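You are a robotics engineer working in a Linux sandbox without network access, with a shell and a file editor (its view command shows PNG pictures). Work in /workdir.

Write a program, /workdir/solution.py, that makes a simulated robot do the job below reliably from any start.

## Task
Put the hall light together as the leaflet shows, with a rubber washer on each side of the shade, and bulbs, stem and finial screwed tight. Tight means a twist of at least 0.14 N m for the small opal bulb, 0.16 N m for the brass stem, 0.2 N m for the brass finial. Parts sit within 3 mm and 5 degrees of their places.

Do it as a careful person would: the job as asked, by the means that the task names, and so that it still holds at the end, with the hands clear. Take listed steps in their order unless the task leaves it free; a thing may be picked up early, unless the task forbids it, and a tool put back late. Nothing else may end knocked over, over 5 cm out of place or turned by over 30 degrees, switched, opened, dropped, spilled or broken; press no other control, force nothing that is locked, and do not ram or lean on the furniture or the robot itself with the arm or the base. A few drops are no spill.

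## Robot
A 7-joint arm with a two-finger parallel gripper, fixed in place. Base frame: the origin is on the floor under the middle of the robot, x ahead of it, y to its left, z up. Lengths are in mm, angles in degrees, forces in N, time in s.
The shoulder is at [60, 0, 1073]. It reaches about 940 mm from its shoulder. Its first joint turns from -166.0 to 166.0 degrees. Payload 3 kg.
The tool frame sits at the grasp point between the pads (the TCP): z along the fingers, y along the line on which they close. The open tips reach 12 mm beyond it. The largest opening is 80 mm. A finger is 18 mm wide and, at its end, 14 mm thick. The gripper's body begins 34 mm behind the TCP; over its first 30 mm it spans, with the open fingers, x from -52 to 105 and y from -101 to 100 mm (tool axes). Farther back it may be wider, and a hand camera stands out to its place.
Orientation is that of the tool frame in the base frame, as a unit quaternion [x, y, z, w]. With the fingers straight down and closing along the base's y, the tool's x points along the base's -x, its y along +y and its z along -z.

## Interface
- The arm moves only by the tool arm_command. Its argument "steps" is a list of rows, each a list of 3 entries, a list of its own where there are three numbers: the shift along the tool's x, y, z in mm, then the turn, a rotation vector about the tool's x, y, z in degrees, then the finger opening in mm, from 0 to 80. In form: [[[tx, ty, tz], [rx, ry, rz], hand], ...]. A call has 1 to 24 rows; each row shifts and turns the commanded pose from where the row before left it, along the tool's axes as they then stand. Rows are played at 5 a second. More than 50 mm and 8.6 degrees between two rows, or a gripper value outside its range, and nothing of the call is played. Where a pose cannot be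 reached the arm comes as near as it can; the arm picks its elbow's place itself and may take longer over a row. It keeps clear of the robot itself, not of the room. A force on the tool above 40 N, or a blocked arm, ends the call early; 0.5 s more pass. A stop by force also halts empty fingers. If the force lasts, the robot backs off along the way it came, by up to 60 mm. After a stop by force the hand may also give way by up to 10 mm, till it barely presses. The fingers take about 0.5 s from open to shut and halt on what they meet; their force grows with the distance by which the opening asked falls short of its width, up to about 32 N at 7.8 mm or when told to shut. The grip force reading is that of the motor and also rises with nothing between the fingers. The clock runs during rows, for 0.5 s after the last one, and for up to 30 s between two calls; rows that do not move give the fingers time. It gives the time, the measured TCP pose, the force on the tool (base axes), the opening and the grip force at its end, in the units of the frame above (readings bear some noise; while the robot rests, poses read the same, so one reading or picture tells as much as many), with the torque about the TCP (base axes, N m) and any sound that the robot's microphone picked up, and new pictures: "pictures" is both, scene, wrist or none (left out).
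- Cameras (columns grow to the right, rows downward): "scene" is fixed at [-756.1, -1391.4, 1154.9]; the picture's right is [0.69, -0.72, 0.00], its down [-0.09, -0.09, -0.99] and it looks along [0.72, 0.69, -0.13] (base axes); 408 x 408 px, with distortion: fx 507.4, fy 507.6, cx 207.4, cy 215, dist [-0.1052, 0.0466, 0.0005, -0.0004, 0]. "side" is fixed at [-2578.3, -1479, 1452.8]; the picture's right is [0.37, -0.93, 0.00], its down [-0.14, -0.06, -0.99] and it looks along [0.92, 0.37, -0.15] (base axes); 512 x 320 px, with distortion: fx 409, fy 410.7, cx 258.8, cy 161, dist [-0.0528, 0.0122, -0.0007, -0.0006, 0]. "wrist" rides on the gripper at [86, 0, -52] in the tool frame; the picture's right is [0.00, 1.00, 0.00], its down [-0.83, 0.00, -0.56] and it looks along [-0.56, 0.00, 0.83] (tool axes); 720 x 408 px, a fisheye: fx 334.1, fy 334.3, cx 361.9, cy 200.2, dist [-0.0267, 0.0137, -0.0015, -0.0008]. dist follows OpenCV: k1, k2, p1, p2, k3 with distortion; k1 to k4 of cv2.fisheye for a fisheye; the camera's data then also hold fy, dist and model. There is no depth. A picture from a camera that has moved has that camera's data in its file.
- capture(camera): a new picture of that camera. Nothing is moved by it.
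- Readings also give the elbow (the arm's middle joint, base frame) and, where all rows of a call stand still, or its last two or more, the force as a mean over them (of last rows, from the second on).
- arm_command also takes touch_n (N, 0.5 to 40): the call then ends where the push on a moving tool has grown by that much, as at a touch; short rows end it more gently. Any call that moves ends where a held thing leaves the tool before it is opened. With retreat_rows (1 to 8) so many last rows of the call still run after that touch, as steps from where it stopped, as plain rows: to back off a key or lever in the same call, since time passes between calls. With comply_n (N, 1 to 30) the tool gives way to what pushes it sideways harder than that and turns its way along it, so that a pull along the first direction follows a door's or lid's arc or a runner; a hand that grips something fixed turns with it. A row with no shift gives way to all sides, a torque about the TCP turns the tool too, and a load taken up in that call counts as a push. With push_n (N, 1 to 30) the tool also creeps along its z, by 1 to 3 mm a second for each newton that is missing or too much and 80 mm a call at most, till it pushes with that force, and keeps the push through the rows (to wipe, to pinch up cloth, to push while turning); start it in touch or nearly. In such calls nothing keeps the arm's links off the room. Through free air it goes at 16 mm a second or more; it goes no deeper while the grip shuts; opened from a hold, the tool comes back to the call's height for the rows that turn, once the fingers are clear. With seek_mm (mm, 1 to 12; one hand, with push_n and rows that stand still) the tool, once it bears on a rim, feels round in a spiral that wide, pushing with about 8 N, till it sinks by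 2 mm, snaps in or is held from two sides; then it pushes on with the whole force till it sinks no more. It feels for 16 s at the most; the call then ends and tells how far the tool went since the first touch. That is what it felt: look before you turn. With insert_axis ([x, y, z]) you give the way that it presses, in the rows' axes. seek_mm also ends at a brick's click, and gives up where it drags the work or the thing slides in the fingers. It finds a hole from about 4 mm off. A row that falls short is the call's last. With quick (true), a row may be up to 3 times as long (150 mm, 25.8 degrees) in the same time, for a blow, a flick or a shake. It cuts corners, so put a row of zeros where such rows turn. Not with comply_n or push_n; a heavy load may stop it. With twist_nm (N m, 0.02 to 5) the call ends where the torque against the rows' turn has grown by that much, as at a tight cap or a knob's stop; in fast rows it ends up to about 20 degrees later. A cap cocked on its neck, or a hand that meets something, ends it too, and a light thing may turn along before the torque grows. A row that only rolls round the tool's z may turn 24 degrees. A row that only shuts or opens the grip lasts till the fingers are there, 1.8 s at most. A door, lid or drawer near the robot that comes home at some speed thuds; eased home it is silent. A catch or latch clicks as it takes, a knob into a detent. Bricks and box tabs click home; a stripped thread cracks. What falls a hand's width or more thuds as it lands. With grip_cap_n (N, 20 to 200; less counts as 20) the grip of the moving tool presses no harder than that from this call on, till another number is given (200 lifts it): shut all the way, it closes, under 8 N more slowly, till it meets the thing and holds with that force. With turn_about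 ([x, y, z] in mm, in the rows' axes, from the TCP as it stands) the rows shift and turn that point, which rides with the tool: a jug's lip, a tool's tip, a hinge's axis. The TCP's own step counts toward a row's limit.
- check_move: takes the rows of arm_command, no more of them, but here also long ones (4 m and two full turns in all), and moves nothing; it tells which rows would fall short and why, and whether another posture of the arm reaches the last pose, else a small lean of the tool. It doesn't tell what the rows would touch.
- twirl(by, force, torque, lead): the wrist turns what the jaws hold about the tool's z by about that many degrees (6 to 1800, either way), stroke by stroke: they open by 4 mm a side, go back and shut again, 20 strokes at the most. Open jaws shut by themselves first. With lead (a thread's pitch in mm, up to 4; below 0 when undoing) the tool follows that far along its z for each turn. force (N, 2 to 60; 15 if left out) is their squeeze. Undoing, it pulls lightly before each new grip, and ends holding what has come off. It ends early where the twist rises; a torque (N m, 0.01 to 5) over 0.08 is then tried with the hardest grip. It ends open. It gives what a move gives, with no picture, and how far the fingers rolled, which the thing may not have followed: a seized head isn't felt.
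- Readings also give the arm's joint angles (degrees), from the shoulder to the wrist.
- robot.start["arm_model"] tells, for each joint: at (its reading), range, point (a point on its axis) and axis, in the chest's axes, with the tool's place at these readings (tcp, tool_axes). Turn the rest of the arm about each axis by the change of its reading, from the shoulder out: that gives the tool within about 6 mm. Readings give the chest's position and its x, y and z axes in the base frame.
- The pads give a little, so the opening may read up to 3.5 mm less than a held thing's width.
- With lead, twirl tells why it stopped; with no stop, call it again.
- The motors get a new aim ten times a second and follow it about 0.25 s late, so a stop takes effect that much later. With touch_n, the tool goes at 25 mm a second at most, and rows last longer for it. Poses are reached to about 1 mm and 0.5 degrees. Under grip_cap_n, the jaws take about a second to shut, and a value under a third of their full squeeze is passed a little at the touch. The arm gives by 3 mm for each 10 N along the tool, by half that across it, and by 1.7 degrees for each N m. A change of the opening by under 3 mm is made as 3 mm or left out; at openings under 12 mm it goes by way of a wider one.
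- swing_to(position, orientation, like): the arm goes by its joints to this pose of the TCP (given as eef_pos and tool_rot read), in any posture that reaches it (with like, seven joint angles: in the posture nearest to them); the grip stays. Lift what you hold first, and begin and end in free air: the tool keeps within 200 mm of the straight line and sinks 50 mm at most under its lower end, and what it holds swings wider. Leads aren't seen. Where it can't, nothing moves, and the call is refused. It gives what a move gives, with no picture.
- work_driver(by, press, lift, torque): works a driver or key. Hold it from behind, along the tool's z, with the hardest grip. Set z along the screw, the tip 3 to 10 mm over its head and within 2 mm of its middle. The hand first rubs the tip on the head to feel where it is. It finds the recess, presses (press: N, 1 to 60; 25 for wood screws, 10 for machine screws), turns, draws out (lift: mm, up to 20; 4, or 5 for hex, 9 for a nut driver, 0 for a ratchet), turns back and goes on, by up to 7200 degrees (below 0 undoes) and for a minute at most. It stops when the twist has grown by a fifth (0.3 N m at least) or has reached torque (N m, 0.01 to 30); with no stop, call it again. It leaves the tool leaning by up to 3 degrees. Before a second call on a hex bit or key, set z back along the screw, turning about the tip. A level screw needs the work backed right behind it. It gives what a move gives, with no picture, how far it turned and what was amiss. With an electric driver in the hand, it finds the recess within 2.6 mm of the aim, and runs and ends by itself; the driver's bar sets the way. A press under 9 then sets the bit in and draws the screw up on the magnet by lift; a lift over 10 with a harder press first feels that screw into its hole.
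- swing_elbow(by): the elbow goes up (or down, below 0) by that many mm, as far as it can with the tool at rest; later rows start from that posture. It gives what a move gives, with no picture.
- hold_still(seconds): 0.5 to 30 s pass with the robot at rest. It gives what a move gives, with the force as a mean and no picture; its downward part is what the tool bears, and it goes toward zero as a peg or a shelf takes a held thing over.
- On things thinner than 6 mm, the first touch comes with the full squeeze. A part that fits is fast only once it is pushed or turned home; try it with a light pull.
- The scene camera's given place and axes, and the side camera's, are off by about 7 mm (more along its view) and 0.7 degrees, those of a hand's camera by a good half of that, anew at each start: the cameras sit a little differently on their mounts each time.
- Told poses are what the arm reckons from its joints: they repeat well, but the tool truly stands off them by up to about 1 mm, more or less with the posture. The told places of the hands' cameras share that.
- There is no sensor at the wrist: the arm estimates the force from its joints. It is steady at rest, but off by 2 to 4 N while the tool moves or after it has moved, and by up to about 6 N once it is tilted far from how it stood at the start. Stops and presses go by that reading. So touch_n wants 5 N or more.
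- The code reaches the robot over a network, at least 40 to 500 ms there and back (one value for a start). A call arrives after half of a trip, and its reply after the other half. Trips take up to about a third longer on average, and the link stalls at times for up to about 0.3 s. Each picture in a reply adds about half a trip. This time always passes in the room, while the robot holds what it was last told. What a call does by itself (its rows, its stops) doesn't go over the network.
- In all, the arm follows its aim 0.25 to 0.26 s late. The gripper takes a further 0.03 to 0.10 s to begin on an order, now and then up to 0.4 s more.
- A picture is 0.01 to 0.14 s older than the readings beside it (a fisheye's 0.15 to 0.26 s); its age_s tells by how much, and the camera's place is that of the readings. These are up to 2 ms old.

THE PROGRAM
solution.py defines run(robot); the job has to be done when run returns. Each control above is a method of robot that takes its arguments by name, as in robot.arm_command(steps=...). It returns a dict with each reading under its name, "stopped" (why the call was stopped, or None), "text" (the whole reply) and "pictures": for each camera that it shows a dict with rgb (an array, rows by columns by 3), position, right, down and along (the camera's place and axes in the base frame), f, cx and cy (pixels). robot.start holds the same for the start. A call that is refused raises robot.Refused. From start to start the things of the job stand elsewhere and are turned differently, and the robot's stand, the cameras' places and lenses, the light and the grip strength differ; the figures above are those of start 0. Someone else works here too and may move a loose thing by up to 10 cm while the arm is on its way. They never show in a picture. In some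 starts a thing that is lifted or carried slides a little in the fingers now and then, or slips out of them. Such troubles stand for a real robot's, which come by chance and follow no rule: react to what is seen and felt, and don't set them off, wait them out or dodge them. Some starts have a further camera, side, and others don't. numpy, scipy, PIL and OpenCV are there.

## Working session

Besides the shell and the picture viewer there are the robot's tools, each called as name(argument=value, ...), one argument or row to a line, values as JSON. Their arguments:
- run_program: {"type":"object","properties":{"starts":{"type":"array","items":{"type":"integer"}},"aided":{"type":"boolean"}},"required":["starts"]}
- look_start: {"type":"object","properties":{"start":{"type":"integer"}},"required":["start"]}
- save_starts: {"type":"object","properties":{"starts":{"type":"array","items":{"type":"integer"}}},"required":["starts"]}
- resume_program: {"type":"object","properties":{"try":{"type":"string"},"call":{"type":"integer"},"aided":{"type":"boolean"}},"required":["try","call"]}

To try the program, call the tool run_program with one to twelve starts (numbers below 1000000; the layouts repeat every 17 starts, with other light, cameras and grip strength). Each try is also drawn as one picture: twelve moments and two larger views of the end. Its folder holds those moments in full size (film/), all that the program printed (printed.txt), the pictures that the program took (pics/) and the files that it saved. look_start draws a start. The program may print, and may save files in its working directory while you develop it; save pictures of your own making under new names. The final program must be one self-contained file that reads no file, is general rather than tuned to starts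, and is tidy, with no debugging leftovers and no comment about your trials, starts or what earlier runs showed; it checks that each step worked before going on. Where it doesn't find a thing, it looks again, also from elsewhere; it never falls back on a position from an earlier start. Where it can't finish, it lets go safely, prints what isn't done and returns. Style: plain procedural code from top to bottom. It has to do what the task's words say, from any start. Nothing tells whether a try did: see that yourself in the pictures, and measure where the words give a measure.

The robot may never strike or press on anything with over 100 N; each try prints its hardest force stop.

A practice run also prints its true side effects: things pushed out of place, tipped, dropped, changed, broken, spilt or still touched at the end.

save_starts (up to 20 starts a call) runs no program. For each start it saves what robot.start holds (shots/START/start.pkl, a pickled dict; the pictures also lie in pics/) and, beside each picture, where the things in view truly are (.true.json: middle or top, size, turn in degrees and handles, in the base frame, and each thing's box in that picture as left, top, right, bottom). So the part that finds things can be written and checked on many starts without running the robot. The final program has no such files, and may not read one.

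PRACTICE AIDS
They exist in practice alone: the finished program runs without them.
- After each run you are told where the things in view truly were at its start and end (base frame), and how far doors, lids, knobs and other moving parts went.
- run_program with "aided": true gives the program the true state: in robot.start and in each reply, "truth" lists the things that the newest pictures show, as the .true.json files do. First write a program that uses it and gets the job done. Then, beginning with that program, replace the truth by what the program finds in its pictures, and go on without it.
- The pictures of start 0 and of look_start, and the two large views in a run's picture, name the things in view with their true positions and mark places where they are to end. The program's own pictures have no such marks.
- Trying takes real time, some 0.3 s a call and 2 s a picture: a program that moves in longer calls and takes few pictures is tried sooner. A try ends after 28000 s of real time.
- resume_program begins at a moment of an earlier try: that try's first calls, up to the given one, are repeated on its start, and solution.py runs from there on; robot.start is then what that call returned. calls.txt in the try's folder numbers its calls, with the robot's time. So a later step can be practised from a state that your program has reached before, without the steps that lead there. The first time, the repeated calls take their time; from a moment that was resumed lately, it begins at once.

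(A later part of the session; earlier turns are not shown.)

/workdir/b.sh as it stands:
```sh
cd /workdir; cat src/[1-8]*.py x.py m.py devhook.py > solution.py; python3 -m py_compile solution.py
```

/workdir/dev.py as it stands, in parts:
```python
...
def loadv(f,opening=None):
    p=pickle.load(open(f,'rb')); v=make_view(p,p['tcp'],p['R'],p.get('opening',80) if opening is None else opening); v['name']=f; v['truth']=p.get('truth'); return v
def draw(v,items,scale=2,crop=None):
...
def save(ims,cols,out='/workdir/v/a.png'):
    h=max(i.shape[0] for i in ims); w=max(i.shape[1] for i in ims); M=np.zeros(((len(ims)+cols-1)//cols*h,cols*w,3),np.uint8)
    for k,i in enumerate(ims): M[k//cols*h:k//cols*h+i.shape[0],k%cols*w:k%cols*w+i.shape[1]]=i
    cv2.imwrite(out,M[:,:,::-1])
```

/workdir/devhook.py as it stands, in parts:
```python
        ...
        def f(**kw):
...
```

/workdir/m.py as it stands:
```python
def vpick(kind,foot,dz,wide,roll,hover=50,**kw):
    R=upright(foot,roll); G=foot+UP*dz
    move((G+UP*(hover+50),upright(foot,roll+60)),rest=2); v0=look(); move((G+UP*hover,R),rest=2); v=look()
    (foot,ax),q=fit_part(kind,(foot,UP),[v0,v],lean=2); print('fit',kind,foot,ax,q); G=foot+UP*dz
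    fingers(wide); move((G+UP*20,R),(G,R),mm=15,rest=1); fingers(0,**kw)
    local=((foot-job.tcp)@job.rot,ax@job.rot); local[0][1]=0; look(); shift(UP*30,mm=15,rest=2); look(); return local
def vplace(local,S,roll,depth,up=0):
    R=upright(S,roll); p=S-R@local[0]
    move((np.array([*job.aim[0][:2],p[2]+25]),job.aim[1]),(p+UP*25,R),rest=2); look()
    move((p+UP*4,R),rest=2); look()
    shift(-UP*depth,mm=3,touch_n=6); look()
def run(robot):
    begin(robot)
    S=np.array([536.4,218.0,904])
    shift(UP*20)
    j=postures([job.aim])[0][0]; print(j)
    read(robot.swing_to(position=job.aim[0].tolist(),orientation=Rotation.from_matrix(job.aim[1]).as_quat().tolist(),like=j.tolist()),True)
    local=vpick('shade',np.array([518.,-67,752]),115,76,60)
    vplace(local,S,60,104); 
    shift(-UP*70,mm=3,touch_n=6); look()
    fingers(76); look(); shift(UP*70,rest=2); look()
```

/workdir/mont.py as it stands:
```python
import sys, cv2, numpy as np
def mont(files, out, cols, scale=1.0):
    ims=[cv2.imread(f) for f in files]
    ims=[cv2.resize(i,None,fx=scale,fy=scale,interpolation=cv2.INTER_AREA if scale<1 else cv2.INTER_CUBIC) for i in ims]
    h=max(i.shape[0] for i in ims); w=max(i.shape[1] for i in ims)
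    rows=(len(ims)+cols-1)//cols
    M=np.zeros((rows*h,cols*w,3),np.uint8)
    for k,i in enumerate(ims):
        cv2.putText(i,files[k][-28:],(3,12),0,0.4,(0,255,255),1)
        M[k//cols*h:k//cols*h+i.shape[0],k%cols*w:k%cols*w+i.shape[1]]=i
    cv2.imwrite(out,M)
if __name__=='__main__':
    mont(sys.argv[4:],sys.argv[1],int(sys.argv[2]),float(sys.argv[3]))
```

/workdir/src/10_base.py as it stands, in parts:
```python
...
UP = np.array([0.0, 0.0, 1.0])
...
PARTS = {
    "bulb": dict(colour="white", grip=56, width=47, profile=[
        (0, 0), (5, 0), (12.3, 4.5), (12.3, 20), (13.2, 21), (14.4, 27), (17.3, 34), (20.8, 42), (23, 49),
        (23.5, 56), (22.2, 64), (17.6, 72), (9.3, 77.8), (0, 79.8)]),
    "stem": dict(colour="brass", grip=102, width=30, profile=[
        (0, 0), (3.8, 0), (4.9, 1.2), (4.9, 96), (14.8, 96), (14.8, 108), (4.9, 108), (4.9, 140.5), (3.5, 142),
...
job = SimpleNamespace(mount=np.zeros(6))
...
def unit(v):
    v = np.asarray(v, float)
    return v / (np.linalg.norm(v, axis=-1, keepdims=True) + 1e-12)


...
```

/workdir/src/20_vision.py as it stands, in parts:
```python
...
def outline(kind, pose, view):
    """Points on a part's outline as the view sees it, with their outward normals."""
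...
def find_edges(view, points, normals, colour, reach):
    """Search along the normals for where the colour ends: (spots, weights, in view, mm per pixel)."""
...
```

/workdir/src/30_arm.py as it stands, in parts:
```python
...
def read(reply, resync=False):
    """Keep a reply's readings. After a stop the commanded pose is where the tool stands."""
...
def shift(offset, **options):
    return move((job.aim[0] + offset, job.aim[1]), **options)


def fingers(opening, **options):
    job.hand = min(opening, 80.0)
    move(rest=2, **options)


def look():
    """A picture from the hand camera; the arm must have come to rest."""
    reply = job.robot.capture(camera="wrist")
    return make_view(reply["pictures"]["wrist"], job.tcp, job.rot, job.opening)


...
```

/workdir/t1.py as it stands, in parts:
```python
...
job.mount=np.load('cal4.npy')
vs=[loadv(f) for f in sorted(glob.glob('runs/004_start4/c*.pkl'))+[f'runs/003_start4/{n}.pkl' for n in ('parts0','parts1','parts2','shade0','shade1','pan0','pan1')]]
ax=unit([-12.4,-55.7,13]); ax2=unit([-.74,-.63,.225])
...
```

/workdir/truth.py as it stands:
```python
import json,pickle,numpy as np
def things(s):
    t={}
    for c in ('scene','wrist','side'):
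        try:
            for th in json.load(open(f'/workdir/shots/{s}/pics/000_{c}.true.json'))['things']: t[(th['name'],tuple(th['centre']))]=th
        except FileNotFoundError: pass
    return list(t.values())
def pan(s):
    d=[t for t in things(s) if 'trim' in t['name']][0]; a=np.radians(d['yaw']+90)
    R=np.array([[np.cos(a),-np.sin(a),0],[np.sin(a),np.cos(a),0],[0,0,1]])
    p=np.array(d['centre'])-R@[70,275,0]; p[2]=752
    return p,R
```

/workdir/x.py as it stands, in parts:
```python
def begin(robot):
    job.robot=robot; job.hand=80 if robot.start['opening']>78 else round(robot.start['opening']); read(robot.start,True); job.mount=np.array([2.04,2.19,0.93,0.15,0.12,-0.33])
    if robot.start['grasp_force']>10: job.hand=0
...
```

View /workdir/v/a.png

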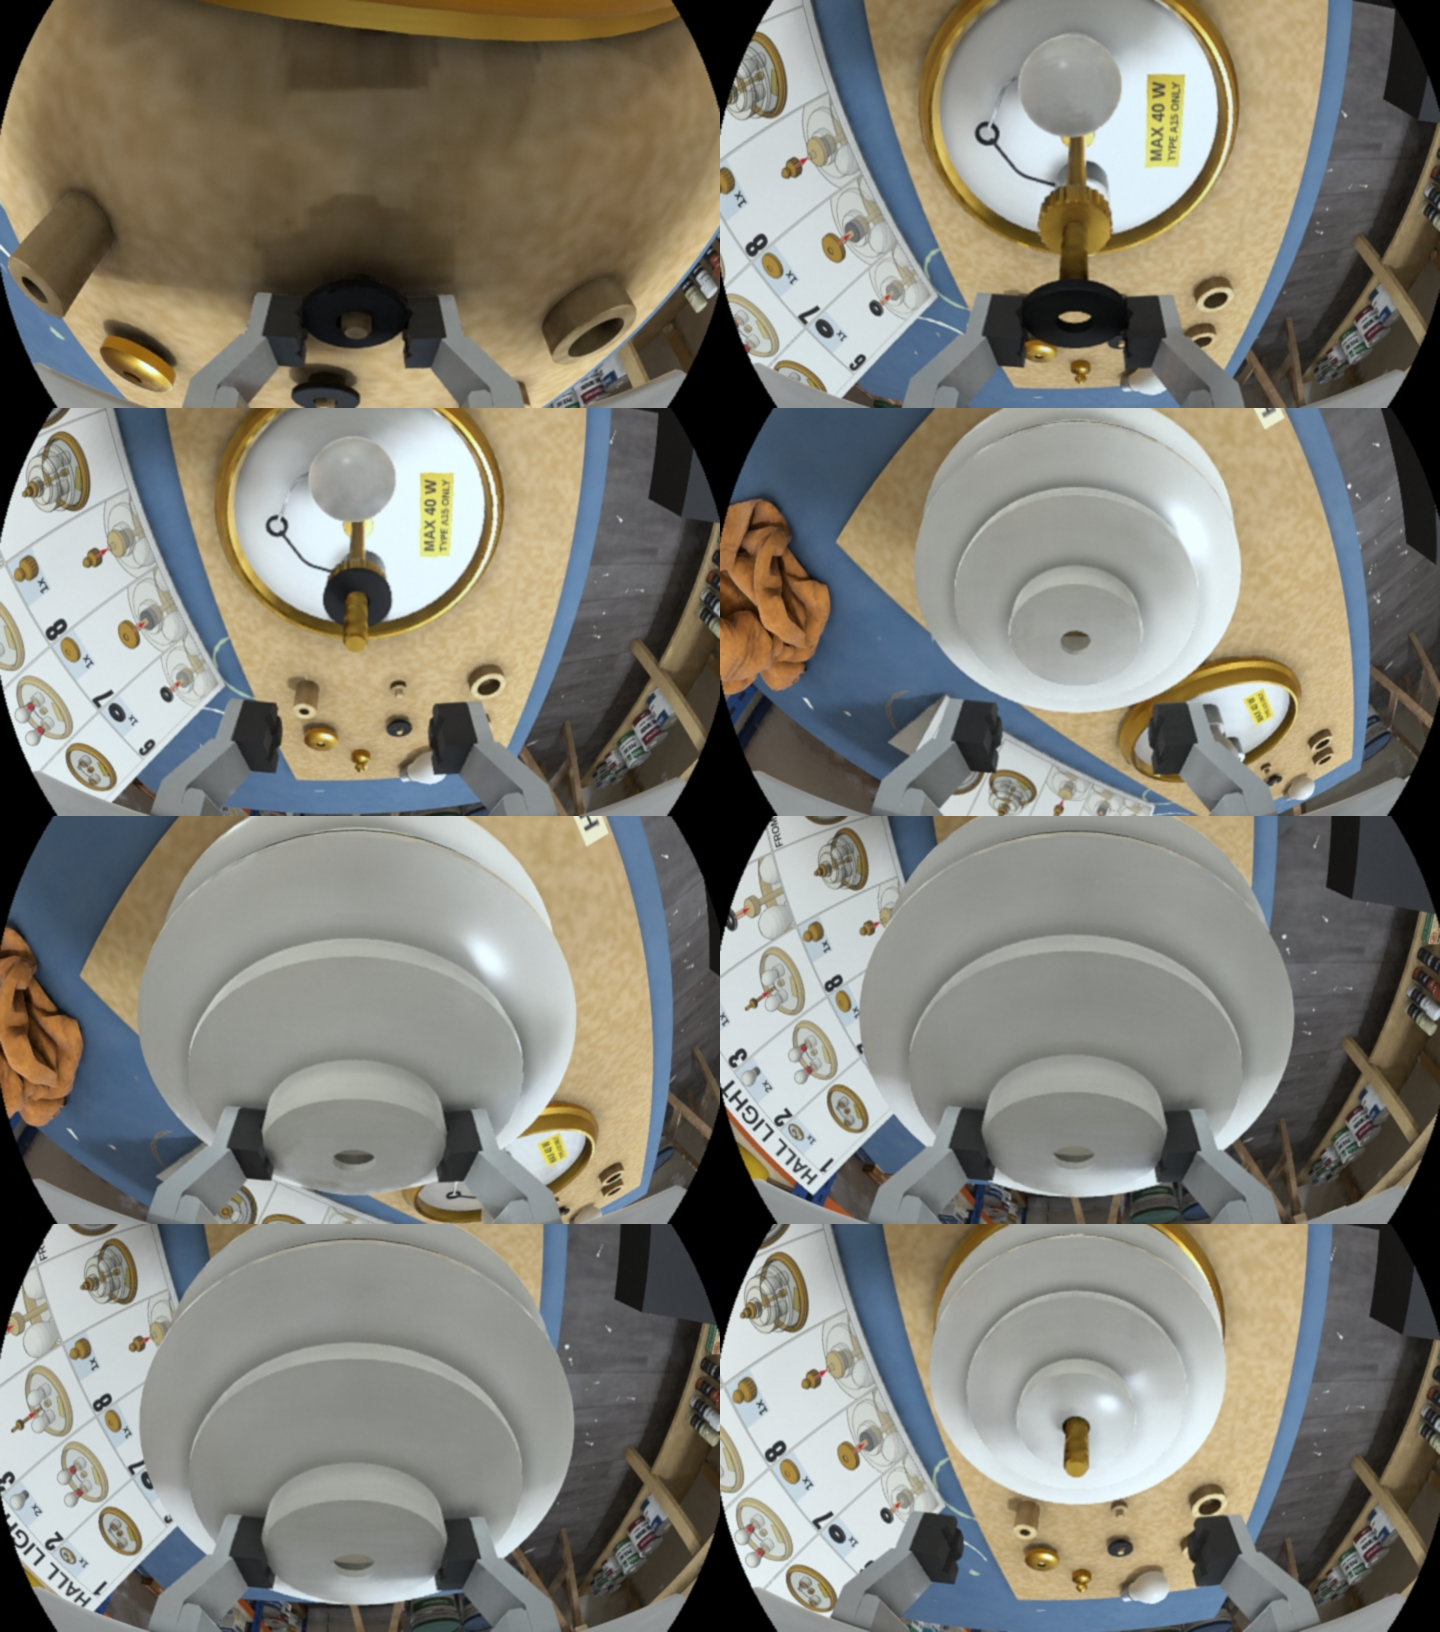

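```bash
cd /workdir && python3 - <<'EOF'
s=open('/workdir/m.py').read()
s=s[:s.index('def run')]+"""def run(robot):
    begin(robot)
    S=np.array([536.4,218.0,904])
    local=vpick('washer',np.array([510.,480,760]),11,48,60)
    vplace(local,S,60,40); fingers(48); look(); shift(UP*70,rest=2); look()
    local=vpick('disc',np.array([610.,495,760]),11,60,60)
    vplace(local,S,60,40); fingers(60); look(); shift(UP*70,rest=2); look()
    local=vpick('finial',np.array([564.,551,752]),14,44,60)
    vplace(local,S,60,30); fingers(44); look()
    for k in range(4):
        r=robot.twirl(by=720,force=15,torque=0.35,lead=1.0); read(r,True); job.hand=round(r['opening'])
        look()
        if 'torque asked' in r['text']: break
    shift(UP*70,rest=2); look()
"""
open('/workdir/m.py','w').write(s)
EOF
sh b.sh; tail -1 runs/017_start4/calls.txt
```

```text
125 363.9 s capture
```

resume_program(
  try="017_start4",
  call=124,
  aided=true,
)

```text
start 4: the program ran to its end; ended at 592 s after 68 calls; force stops 0; side effects: none; picture: runs/018_start4/film.png
truly, at the start (base frame, mm): rubber shade washer middle [510.0, 410.0, 762.0], turned -90.0 degrees; stepped glass shade middle [518.0, -67.0, 811.0], turned -56.0 degrees; rubber shade washer middle [510.0, 480.0, 762.0], turned -90.0 degrees; brass trim disc middle [610.0, 495.0, 765.0], turned -90.0 degrees; small opal bulb middle [370.0, 340.0, 772.0], turned 113.0 degrees; small opal bulb middle [478.0, 578.0, 772.0], turned 87.0 degrees; brass stem middle [441.0, 384.0, 764.0], turned 165.0 degrees; brass finial middle [564.0, 551.0, 768.0], turned -109.0 degrees; hall light pan middle [540.0, 220.0, 769.0], turned -90.0 degrees; hall light board middle [510.0, 220.0, 763.0], turned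 -90.0 degrees
truly, at the end (base frame, mm): rubber shade washer middle [535.0, 218.0, 872.0], turned -109.0 degrees; stepped glass shade middle [536.0, 216.0, 819.0], turned -27.0 degrees; rubber shade washer middle [536.0, 217.0, 880.0], turned -113.0 degrees; brass trim disc middle [536.0, 217.0, 887.0], turned -108.0 degrees; small opal bulb middle [535.0, 173.0, 804.0], turned -51.0 degrees; small opal bulb middle [478.0, 578.0, 772.0], turned 87.0 degrees; brass stem middle [536.0, 218.0, 833.0], turned -49.0 degrees; brass finial middle [536.0, 218.0, 909.0], turned -137.0 degrees; hall light pan middle [536.0, 218.0, 769.0], turned -92.0 degrees; hall light board middle [510.0, 220.0, 763.0], turned -90.0 degrees; hall light leaflet middle [828.0, 205.0, 873.0], turned -86.0 degrees
 -2, 71, 2, 50, -61] 
#48 picture 
#49 421s arm_c {'steps': 4} h 0.0 [564.0, 551.9, 795.8] tilt 0 F [-1.1, -0.5, -1.9] T [0.12, -0.1, -0.04] op 26.2 24.7 J [49, 56, -1, 72, 2, 51, -61] 
#50 picture finial [564, 551, 798] y-109 t0
#51 425s arm_c {'steps': 15} h 0.0 [536.5, 218.2, 943.6] tilt 0 F [0.0, 0.1, -2.9] T [-0.02, 0.12, 0.08] op 26.2 25.5 J [35, 6, -11, 131, 2, 43, -62] 
#52 picture finial [536, 217, 946] y-131 t0
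#53 426s arm_c {'steps': 3} h 0.0 [536.8, 218.4, 921.9] tilt 0 F [-0.7, -1.4, -0.2] T [0.17, -0.08, 0.15] op 26.2 25.3 J [35, 9, -10, 132, 3, 40, -62] 
#54 picture finial [536, 217, 924] y-131 t0
#55 428s arm_c {'steps': 10, 'touch_n': 6} h 0.0 [536.3, 218.9, 912.4] tilt 0 F [-0.1, -0.6, -0.4] T [0.16, -0.05, 0.24] op 26.1 24.8 J [35, 10, -10, 132, 3, 39, -62] ["stopped in row 5: the force on the tool changed by as much as was asked; the commanded pose now lies on the row's line, as far along as the tool got"]
#56 picture finial [536, 218, 914] y-131 t0
#57 429s arm_c {'steps': 2} h 44.0 [537.0, 218.0, 912.5] tilt 0 F [-0.7, 0.0, -0.1] T [0.09, -0.02, 0.18] op 44.1 0.1 J [35, 10, -10, 132, 3, 39, -62] 
#58 picture 
#59 471s twirl {'by': 720, 'force': 15, 'torque': 0.35, 'lead': 1.0} h  [536.2, 217.6, 911.2] tilt 1 F [-0.4, 0.9, -1.4] T [-0.04, 0.09, 0.1] op 40.7 0.0 J [58, 12, -33, 132, 11, 38, 112] ['fingers rolled: 720.0', 'strokes: 5']
#60 picture finial [536, 218, 913] y-118 t0
#61 521s twirl {'by': 720, 'force': 15, 'torque': 0.35, 'lead': 1.0} h  [536.0, 217.8, 909.0] tilt 1 F [-1.6, 0.9, -1.3] T [-0.09, -0.12, 0.09] op 38.7 0.0 J [57, 12, -32, 132, 12, 38, 112] ['fingers rolled: 720.0', 'strokes: 5']
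#62 picture finial [536, 218, 911] y-118 t0
#63 571s twirl {'by': 720, 'force': 15, 'torque': 0.35, 'lead': 1.0} h  [536.1, 217.2, 906.8] tilt 1 F [-1.1, 1.5, 0.0] T [-0.17, -0.02, 0.08] op 38.7 0.0 J [57, 12, -32, 132, 12, 38, 111] ['fingers rolled: 720.0', 'strokes: 5']
#64 picture disc [536, 217, 887] y-108 t0; finial [536, 218, 909] y-118 t0
#65 591s twirl {'by': 720, 'force': 15, 'torque': 0.35, 'lead': 1.0} h  [535.8, 217.1, 906.8] tilt 1 F [-0.4, 0.9, -1.4] T [0.01, -0.07, 0.09] op 38.9 0.0 J [35, 10, -10, 133, 4, 36, -42] ['fingers rolled: 12.0', 'strokes: 2', 'stopped: the twist at the wrist rose to the torque asked for']
#66 picture finial [536, 218, 909] y-137 t0
#67 592s arm_c {'steps': 4} h 39.0 [535.7, 217.2, 976.7] tilt 1 F [-0.3, -0.1, -2.6] T [0.1, -0.02, -0.08] op 38.9 0.0 J [35, 2, -10, 131, 1, 46, -40] 
#68 picture
```

```bash
cd /workdir && cut -c1-215 runs/018_start4/printed.txt | head -52; cat > t5.py <<'EOF'
from dev import *
import os
fs=sorted(glob.glob('runs/018_start4/p*.pkl')); print([f[-7:-4] for f in fs])
ims=[loadv('runs/018_start4/p%03d.pkl'%n)['rgb'].astype(np.uint8) for n in (18,20,33,35,39,48,54,68) if os.path.exists('runs/018_start4/p%03d.pkl'%n)]
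save(ims,2)
EOF
python3 t5.py
```

```text
#1 367s arm_c {'steps': 13} h 76.0 [509.8, 480.2, 871.9] tilt 0 F [0.7, -0.2, -0.6] T [-0.05, 0.06, 0.18] op 76.0 0.0 J [33, 34, 15, 102, -12, 45, -113] 
#2 picture washer [535, 218, 872] y-109 t0; shade [536, 216, 819] y-27 t0; washer [510, 480, 762] y-90 t0; disc [610, 495, 765] y-90 t0; bulb [535, 173, 804] y-51 t0; bulb [478, 578, 772] y87 t77; stem [536, 218, 83
#3 370s arm_c {'steps': 10} h 76.0 [509.6, 480.1, 821.9] tilt 0 F [0.7, -0.2, 0.2] T [-0.01, 0.1, 0.15] op 76.0 0.0 J [43, 38, 4, 102, -4, 40, -58] 
#4 picture 
fit washer [509.98 480.86 759.29] [-0.01  0.03  1.  ] 0.9946309752383474
#5 371s arm_c {'steps': 2} h 48.0 [509.6, 480.1, 822.0] tilt 0 F [0.8, -0.2, 0.3] T [-0.01, 0.1, 0.13] op 48.0 0.0 J [43, 38, 4, 102, -4, 40, -58] 
#6 373s arm_c {'steps': 6} h 48.0 [509.7, 481.1, 772.0] tilt 0 F [-0.5, 0.1, -1.0] T [0.03, -0.02, 0.02] op 48.0 0.0 J [44, 44, 3, 100, -3, 36, -58] 
#7 374s arm_c {'steps': 2} h 0.0 [509.7, 481.1, 771.6] tilt 0 F [-1.1, 0.8, -0.9] T [0.0, -0.08, 0.13] op 29.5 25.4 J [44, 44, 3, 100, -3, 36, -58] 
#8 picture washer [510, 480, 763] y-90 t1
#9 376s arm_c {'steps': 4} h 0.0 [509.6, 481.4, 801.2] tilt 0 F [-1.0, 2.1, -2.1] T [-0.11, -0.07, 0.0] op 29.5 24.9 J [44, 41, 3, 101, -3, 38, -58] 
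#10 picture washer [510, 480, 792] y-90 t1
#11 379s arm_c {'steps': 13} h 0.0 [536.9, 218.2, 941.8] tilt 0 F [-0.5, -0.3, -1.1] T [0.15, 0.02, 0.08] op 29.5 24.7 J [27, 6, -3, 132, 1, 42, -61] 
#12 picture washer [537, 217, 933] y-113 t1
#13 380s arm_c {'steps': 3} h 0.0 [536.4, 218.0, 920.2] tilt 0 F [-0.3, 0.4, -1.3] T [0.03, -0.1, 0.13] op 29.5 25.0 J [27, 9, -3, 132, 1, 39, -61] 
#14 picture washer [536, 217, 911] y-113 t1
#15 384s arm_c {'steps': 14, 'touch_n': 6} h 0.0 [536.3, 218.3, 889.9] tilt 0 F [-1.0, 0.3, 0.8] T [0.05, 0.05, 0.25] op 29.5 24.6 J [30, 12, -6, 133, 2, 35, -62] ["stopped in row 13: the force on the tool changed b
#16 picture washer [536, 217, 881] y-113 t1
#17 385s arm_c {'steps': 2} h 48.0 [536.3, 218.3, 889.9] tilt 0 F [-0.5, 0.5, 0.1] T [0.04, 0.04, 0.23] op 48.5 0.0 J [30, 12, -6, 133, 2, 35, -62] 
#18 picture washer [536, 217, 880] y-113 t0
#19 386s arm_c {'steps': 4} h 48.0 [536.3, 218.4, 959.7] tilt 0 F [-1.0, 0.2, -1.5] T [0.09, -0.09, 0.1] op 48.5 0.0 J [30, 4, -6, 131, 1, 44, -61] 
#20 picture 
#21 390s arm_c {'steps': 13} h 48.0 [610.8, 495.1, 870.5] tilt 0 F [0.1, 0.3, -1.6] T [-0.04, -0.02, 0.12] op 48.5 0.1 J [35, 48, 9, 77, -8, 56, -116] 
#22 picture 
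#23 392s arm_c {'steps': 10} h 48.0 [610.9, 495.0, 820.7] tilt 0 F [-0.4, 0.5, -0.5] T [-0.11, -0.16, 0.12] op 48.5 0.0 J [42, 52, -1, 76, 0, 52, -60] 
#24 picture 
fit disc [610.21 495.28 760.05] [-0.01 -0.    1.  ] 0.9357632723721591
#25 394s arm_c {'steps': 2} h 60.0 [610.9, 495.0, 820.7] tilt 0 F [-0.4, 0.5, -0.4] T [-0.11, -0.14, 0.12] op 60.5 0.0 J [42, 52, -1, 76, 0, 52, -60] 
#26 395s arm_c {'steps': 5} h 60.0 [610.8, 495.7, 771.2] tilt 0 F [-0.3, -0.4, 0.2] T [0.11, 0.0, 0.15] op 60.5 0.1 J [44, 58, -2, 74, 2, 49, -61] 
#27 396s arm_c {'steps': 2} h 0.0 [611.0, 495.5, 771.1] tilt 0 F [0.0, -0.4, 0.2] T [0.1, 0.02, 0.15] op 42.2 24.9 J [44, 58, -2, 74, 2, 49, -61] 
#28 picture disc [611, 495, 766] y-90 t0
#29 398s arm_c {'steps': 4} h 0.0 [610.6, 495.0, 800.9] tilt 0 F [-0.2, 0.1, -1.6] T [0.13, 0.06, -0.05] op 42.2 25.3 J [43, 54, -2, 75, 2, 50, -61] 
#30 picture disc [610, 495, 795] y-90 t0
#31 402s arm_c {'steps': 14} h 0.0 [535.8, 218.1, 940.4] tilt 0 F [-0.3, 0.5, -2.1] T [0.01, 0.01, 0.09] op 42.2 25.3 J [34, 6, -9, 132, 1, 42, -61] 
#32 picture disc [536, 218, 935] y-108 t0
#33 403s arm_c {'steps': 3} h 0.0 [535.9, 218.2, 919.5] tilt 0 F [0.0, 0.8, -0.5] T [-0.01, 0.04, 0.14] op 42.2 24.7 J [34, 9, -9, 132, 2, 39, -61] 
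#34 picture disc [536, 218, 914] y-108 t0
#35 406s arm_c {'steps': 14, 'touch_n': 6} h 0.0 [536.6, 218.1, 892.8] tilt 0 F [-0.8, 0.6, 0.8] T [-0.06, -0.03, 0.15] op 42.2 25.7 J [33, 12, -9, 133, 3, 35, -62] ["stopped in row 12: the force on the tool changed
#36 picture disc [536, 218, 887] y-108 t0
#37 407s arm_c {'steps': 2} h 60.0 [536.6, 218.0, 892.7] tilt 0 F [-0.4, 0.6, -0.7] T [-0.04, -0.07, 0.14] op 60.2 0.0 J [33, 12, -9, 133, 3, 35, -62] 
#38 picture shade [536, 217, 819] y-27 t0
#39 409s arm_c {'steps': 4} h 60.0 [536.4, 218.1, 962.8] tilt 0 F [-0.9, 1.8, -3.3] T [-0.18, -0.17, -0.03] op 60.2 0.1 J [33, 4, -9, 131, 1, 45, -60] 
#40 picture 
#41 412s arm_c {'steps': 14} h 60.0 [563.8, 551.1, 865.3] tilt 0 F [-1.0, -1.4, 0.1] T [0.2, -0.23, -0.01] op 60.2 0.0 J [41, 50, 10, 74, -9, 57, -116] 
#42 picture 
#43 415s arm_c {'steps': 10} h 60.0 [563.6, 551.1, 815.7] tilt 0 F [-1.6, 0.2, 0.5] T [0.01, -0.13, 0.14] op 60.2 0.2 J [49, 54, -2, 74, 2, 53, -61] 
#44 picture 
fit finial [563.97 551.92 751.79] [ 0.01 -0.02  1.  ] 0.8424156775841346
#45 417s arm_c {'steps': 2} h 44.0 [563.5, 551.1, 815.7] tilt 0 F [-1.5, 0.2, 0.4] T [0.03, -0.12, 0.14] op 44.2 0.0 J [49, 54, -2, 74, 2, 53, -61] 
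#46 418s arm_c {'steps': 6} h 44.0 [564.2, 552.0, 765.8] tilt 0 F [-1.4, 0.1, -0.8] T [0.03, -0.22, 0.12] op 44.2 0.0 J [49, 60, -2, 71, 2, 50, -61] 
#47 420s arm_c {'steps': 2} h 0.0 [564.1, 552.0, 765.9] tilt 0 F [-1.8, -0.3, -0.6] T [0.02, -0.22, 0.1] op 26.2 25.3 J [49, 60, -2, 71, 2, 50, -61] 
#48 picture 
#49 421s arm_c {'steps': 4} h 0.0 [564.0, 551.9, 795.8] tilt 0 F [-1.1, -0.5, -1.9] T [0.12, -0.1, -0.04] op 26.2 24.7 J [49, 56, -1, 72, 2, 51, -61] 
['002', '004', '008', '010', '012', '014', '016', '018', '020', '022', '024', '028', '030', '032', '034', '036', '038', '040', '042', '044', '048', '050', '052', '054', '056', '058', '060', '062', '064', '066', '068']
```

View /workdir/v/a.png

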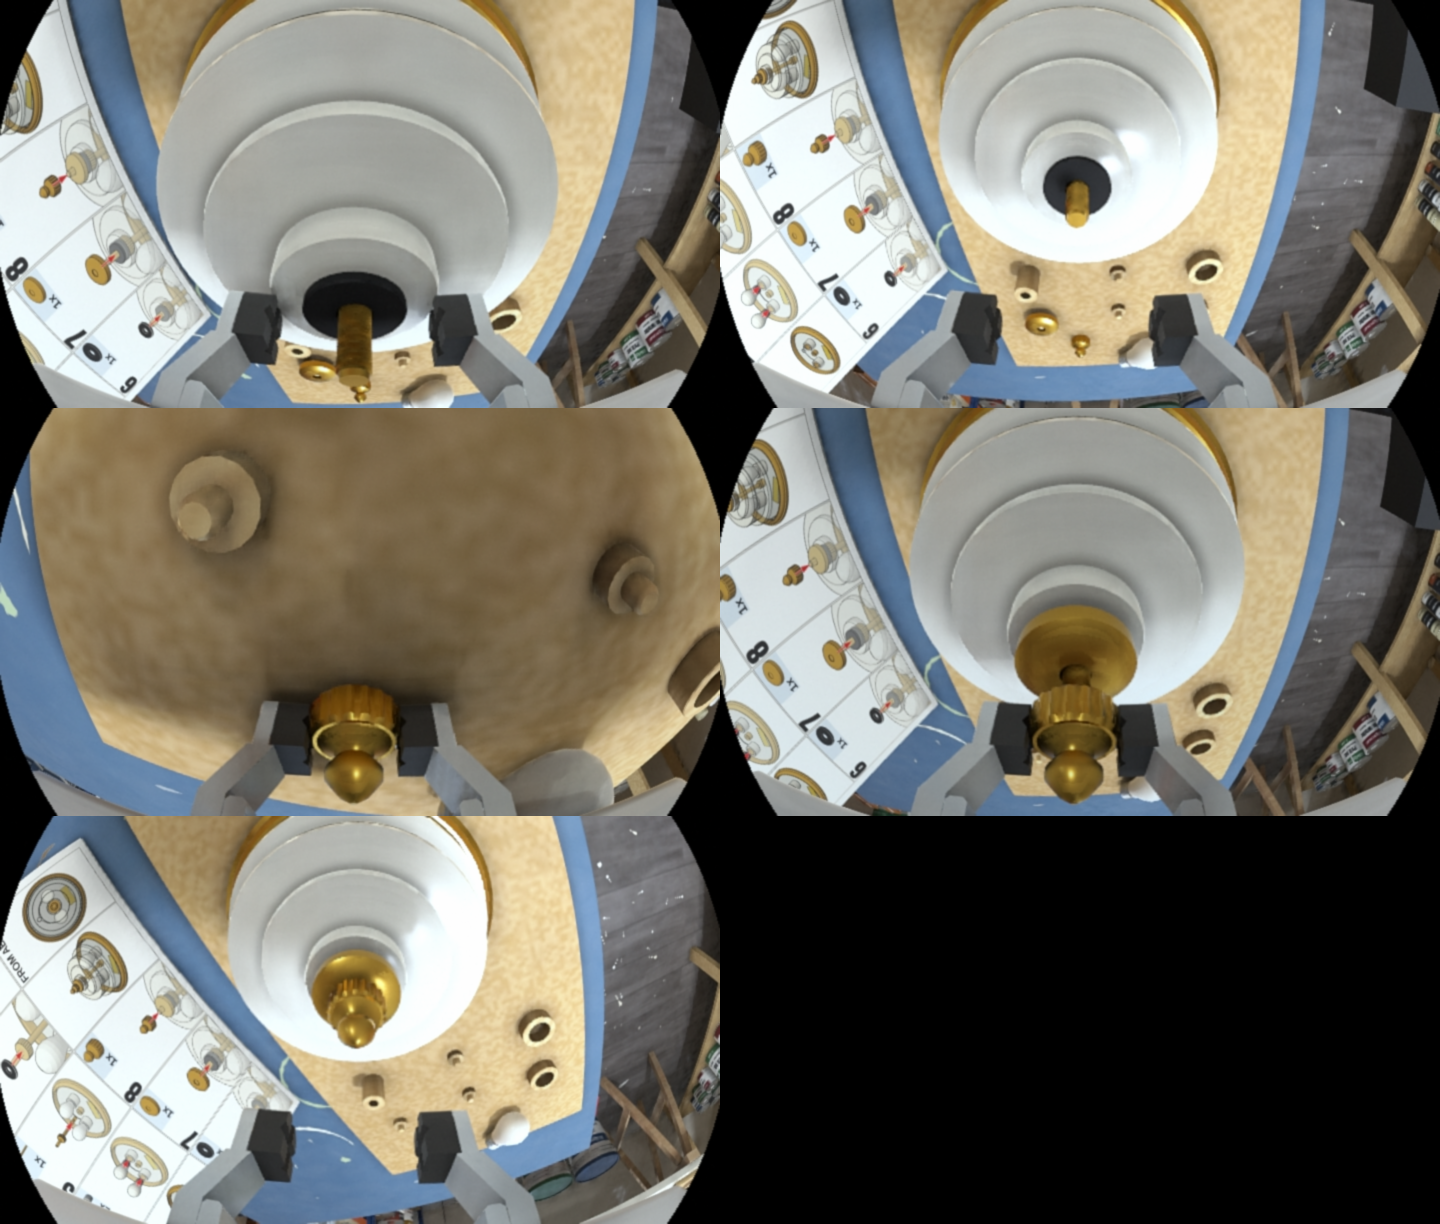

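```bash
cd /workdir && cat > t5.py <<'EOF'
from truth import *
np.set_printoptions(suppress=True,precision=0,linewidth=170)
seen={}
for s in range(17):
    p,R=pan(s); out=[]
    for t in things(s):
        n=t['name']; c=np.array(t.get('centre',t.get('top')),float)
        seen.setdefault(n,t.get('size'))
        if any(k in n for k in ('washer','disc','pan','board')): continue
        l=(c-p)@R; out.append('%s(%d,%d,%d r%d%s)'%(n.split()[-1][:4],l[0],l[1],c[2],np.hypot(c[0]-60,c[1]),' t%d'%t['tilt'] if t.get('tilt') else '')+(' y%d'%(t['yaw']+90-np.degrees(np.arctan2(R[1,0],R[0,0]))) if 'leaf' in n else ''))
    print(s,p[:2],'yaw %d r%d'%(np.degrees(np.arctan2(R[1,0],R[0,0])),np.hypot(p[0]-60,p[1])),' '.join(sorted(out)))
print(seen)
EOF
python3 t5.py; python3 mont.py v/a.png 4 0.5 $(for s in $(seq 0 16); do echo shots/$s/pics/000_wrist.png; done)
```

```text
0 [ 573. -191.] yaw -45 r547 bulb(-132,333,771 r669 t79) bulb(-177,105,772 r462 t77) fini(-152,221,768 r566) shad(-6,-335,811 r503) stem(90,166,764 r708 t84)
1 [590. 220.] yaw 0 r573 bulb(-186,102,771 r471 t70) bulb(-80,402,772 r767 t77) fini(72,376,768 r847) shad(-79,-267,811 r453) stem(-190,165,758 r513 t94)
2 [690. 270.] yaw 0 r685 bulb(-180,169,772 r628 t77) bulb(-55,406,772 r887 t77) fini(-124,332,768 r786) shad(-25,-318,811 r606) stem(-100,187,764 r699 t84)
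3 [590. 220.] yaw 0 r573 bulb(-207,186,769 r518 t60) bulb(-77,362,772 r737 t77) fini(-54,455,751 r825 t111) shad(-69,-307,811 r469) stem(54,152,764 r692 t84)
4 [540. 220.] yaw 0 r528 bulb(-170,120,772 r460 t77) bulb(-62,358,772 r713 t77) fini(24,331,768 r746) shad(-22,-287,811 r462) stem(-99,164,764 r540 t84)
5 [540. 270.] yaw 0 r550 bulb(-197,127,770 r487 t69) bulb(10,463,759 r881 t79) fini(-37,318,768 r736) shad(19,-251,811 r499) stem(-187,52,761 r435 t78)
6 [640. 220.] yaw 0 r620 bulb(-181,37,771 r474 t73) bulb(35,402,772 r874 t77) fini(-24,306,768 r765) shad(-19,-293,811 r565) stem(-98,204,764 r641 t84)
7 [403. 431.] yaw 45 r550 bulb(-12,330,772 r663 t77) bulb(-190,197,772 r441 t77) fini(-76,353,768 r628) shad(-45,-343,811 r575) stem(21,155,767 r608 t90)
8 [540. 370.] yaw 0 r606 bulb(-130,190,792 r660) bulb(-134,337,773 r787 t77) fini(-73,339,768 r817) shad(-21,-318,811 r461) stem(35,202,764 r769 t84)
9 [640. 320.] yaw 0 r662 bulb(-166,351,772 r788 t77) bulb(-171,103,772 r588 t77) fini(-91,269,768 r765) shad(-17,-355,811 r564) stem(-85,195,764 r714 t84)
10 [540. 320.] yaw 0 r576 bulb(-127,326,772 r736 t77) bulb(-157,137,773 r559 t77) fini(53,331,768 r841) shad(30,-280,811 r511) stem(-169,35,763 r471 t83)
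11 [640. 320.] yaw 0 r662 bulb(-130,275,792 r746) bulb(-181,145,773 r612 t77) fini(-125,344,768 r804) shad(36,-266,811 r618) stem(54,158,764 r794 t84)
12 [540. 220.] yaw 0 r528 bulb(-164,-16,772 r376 t77) bulb(27,462,760 r849 t77) fini(-134,343,768 r660) shad(12,-313,811 r500) stem(-183,97,761 r434 t78)
13 [640. 270.] yaw 0 r639 bulb(-107,333,772 r766 t77) bulb(-194,111,770 r542 t72) fini(-141,244,768 r675) shad(21,-346,811 r605) stem(48,207,764 r788 t84)
14 [ 537. -226.] yaw -45 r527 bulb(-129,275,792 r583) bulb(-183,130,772 r440 t77) fini(-17,416,768 r763) shad(-8,-325,811 r510) stem(-189,79,758 r400 t95)
15 [540. 320.] yaw 0 r576 bulb(-161,64,772 r499 t77) bulb(-51,429,768 r863 t62) fini(-120,388,768 r794) shad(-23,-341,811 r457) stem(-204,184,756 r574 t93)
16 [540. 270.] yaw 0 r550 bulb(-136,365,772 r722 t77) bulb(-177,109,772 r485 t77) fini(-34,444,756 r841) shad(32,-310,811 r513) stem(-101,182,764 r589 t84)
{'rubber shade washer': [32.0, 32.0, 4.0], 'stepped glass shade': [190.0, 185.0, 118.0], 'brass trim disc': [44.0, 44.0, 11.0], 'small opal bulb': [47.0, 47.0, 80.0], 'brass stem': [30.0, 30.0, 142.0], 'brass finial': [27.0, 27.0, 32.0], 'hall light board': [840.0, 340.0, 47.0], 'hall light pan': [228.0, 228.0, 34.0]}
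```

View /workdir/v/a.png

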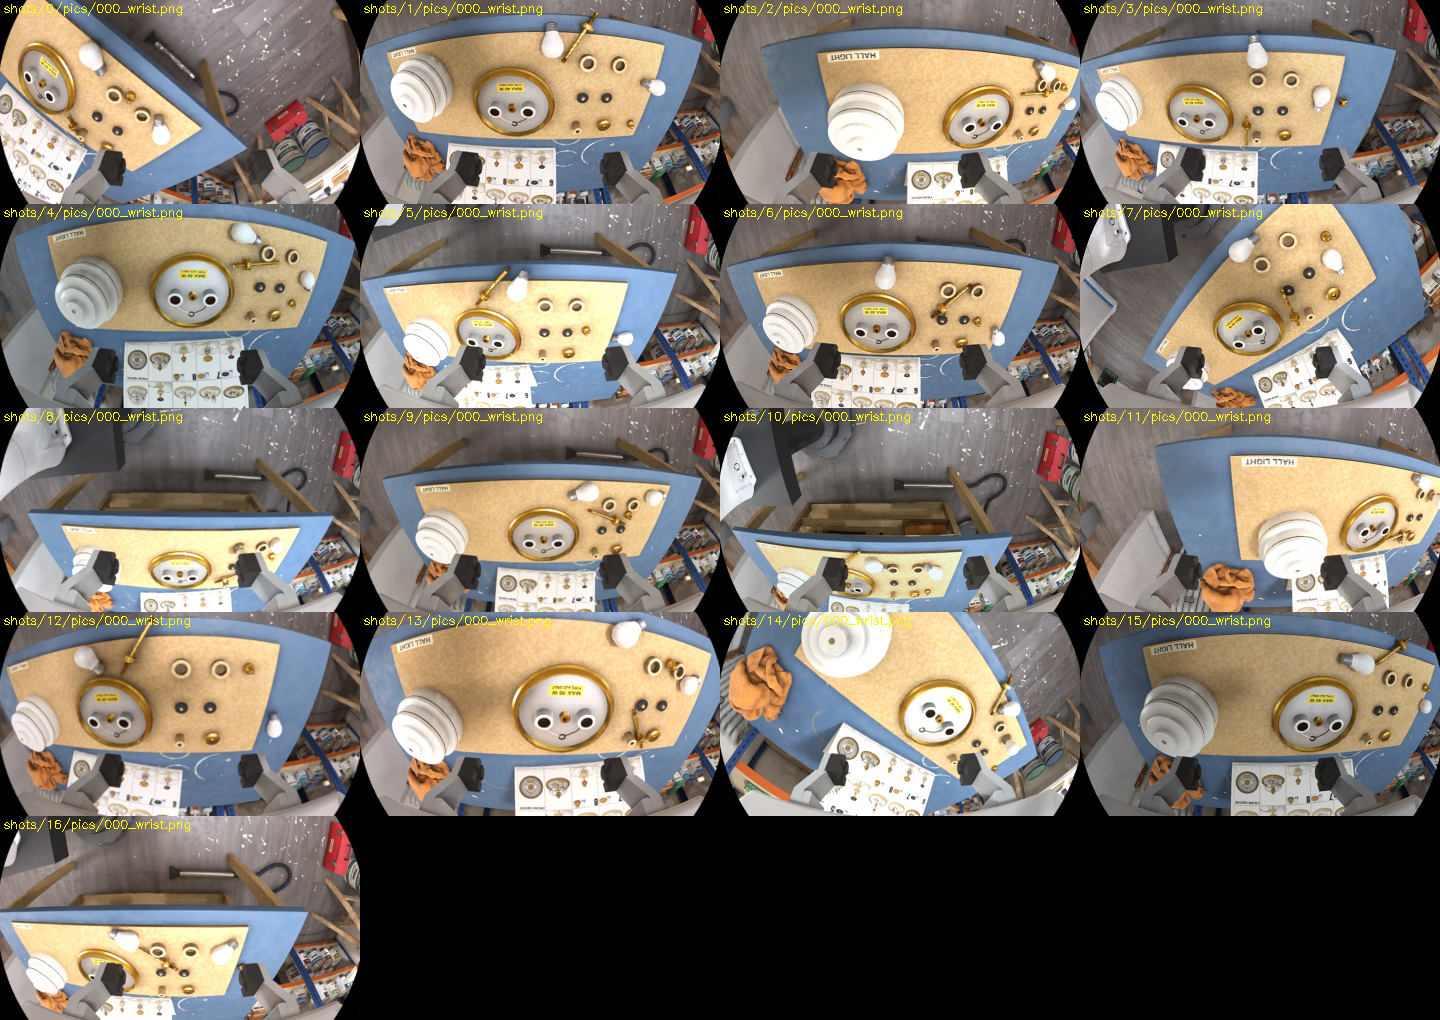

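```bash
cd /workdir && cat > t6.py <<'EOF'
from dev import *
job.mount=np.array([2.04,2.19,0.93,0.15,0.12,-0.33])
PARTS['pan']=dict(colour='brass',grip=10,profile=[(0,0),(114,0),(114,6),(110,14),(104,20),(0,20)])
vs=[loadv(f) for f in sorted(glob.glob('runs/004_start4/c*.pkl'))][:17]+[loadv('runs/009_start4/p%03d.pkl'%n) for n in (22,24,31,33)]
c=np.array([540.3,220.6,752])
# tangent lines in the (r,h) plane
im=np.full((600,900,3),255,np.uint8)
for v in vs:
    P,N=outline('pan',(c,UP),v); S,w,vis,size=find_edges(v,P,N,'brass',6)
    for s,n,ww,vv in list(zip(S,N,w,vis))[::6]:
        if ww>.8 and vv:
            t=np.linspace(-40,40,20)[:,None]; L=s+t*unit(s-v['eye'])-c
            r=np.hypot(L[:,0],L[:,1]); pts=np.column_stack([(r-90)*20,600-(L[:,2]+4)*20]).astype(np.int32)
            o=im.copy(); cv2.polylines(o,[pts],False,(0,0,0),1); im=cv2.addWeighted(im,.9,o,.1,0)
for r in range(90,135,5): cv2.putText(im,str(r),((r-90)*20,595),0,.4,(255,0,0)); cv2.line(im,((r-90)*20,560),((r-90)*20,600),(255,0,0))
for h in range(0,26,5): cv2.putText(im,str(h),(0,600-(h+4)*20),0,.4,(255,0,0)); cv2.line(im,(0,600-(h+4)*20),(40,600-(h+4)*20),(255,0,0))
v=loadv('runs/010_start4/p012.pkl'); v2=loadv('runs/010_start4/p014.pkl')
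b=(np.array([535.1,173.3,776.5]),UP)
save([im,draw(v,[('bulb',b)],scale=2.5,crop=(600,900)),draw(v2,[('bulb',b)],scale=4,crop=(600,900))],3)
EOF
python3 t6.py
```

```text
(no output)
```

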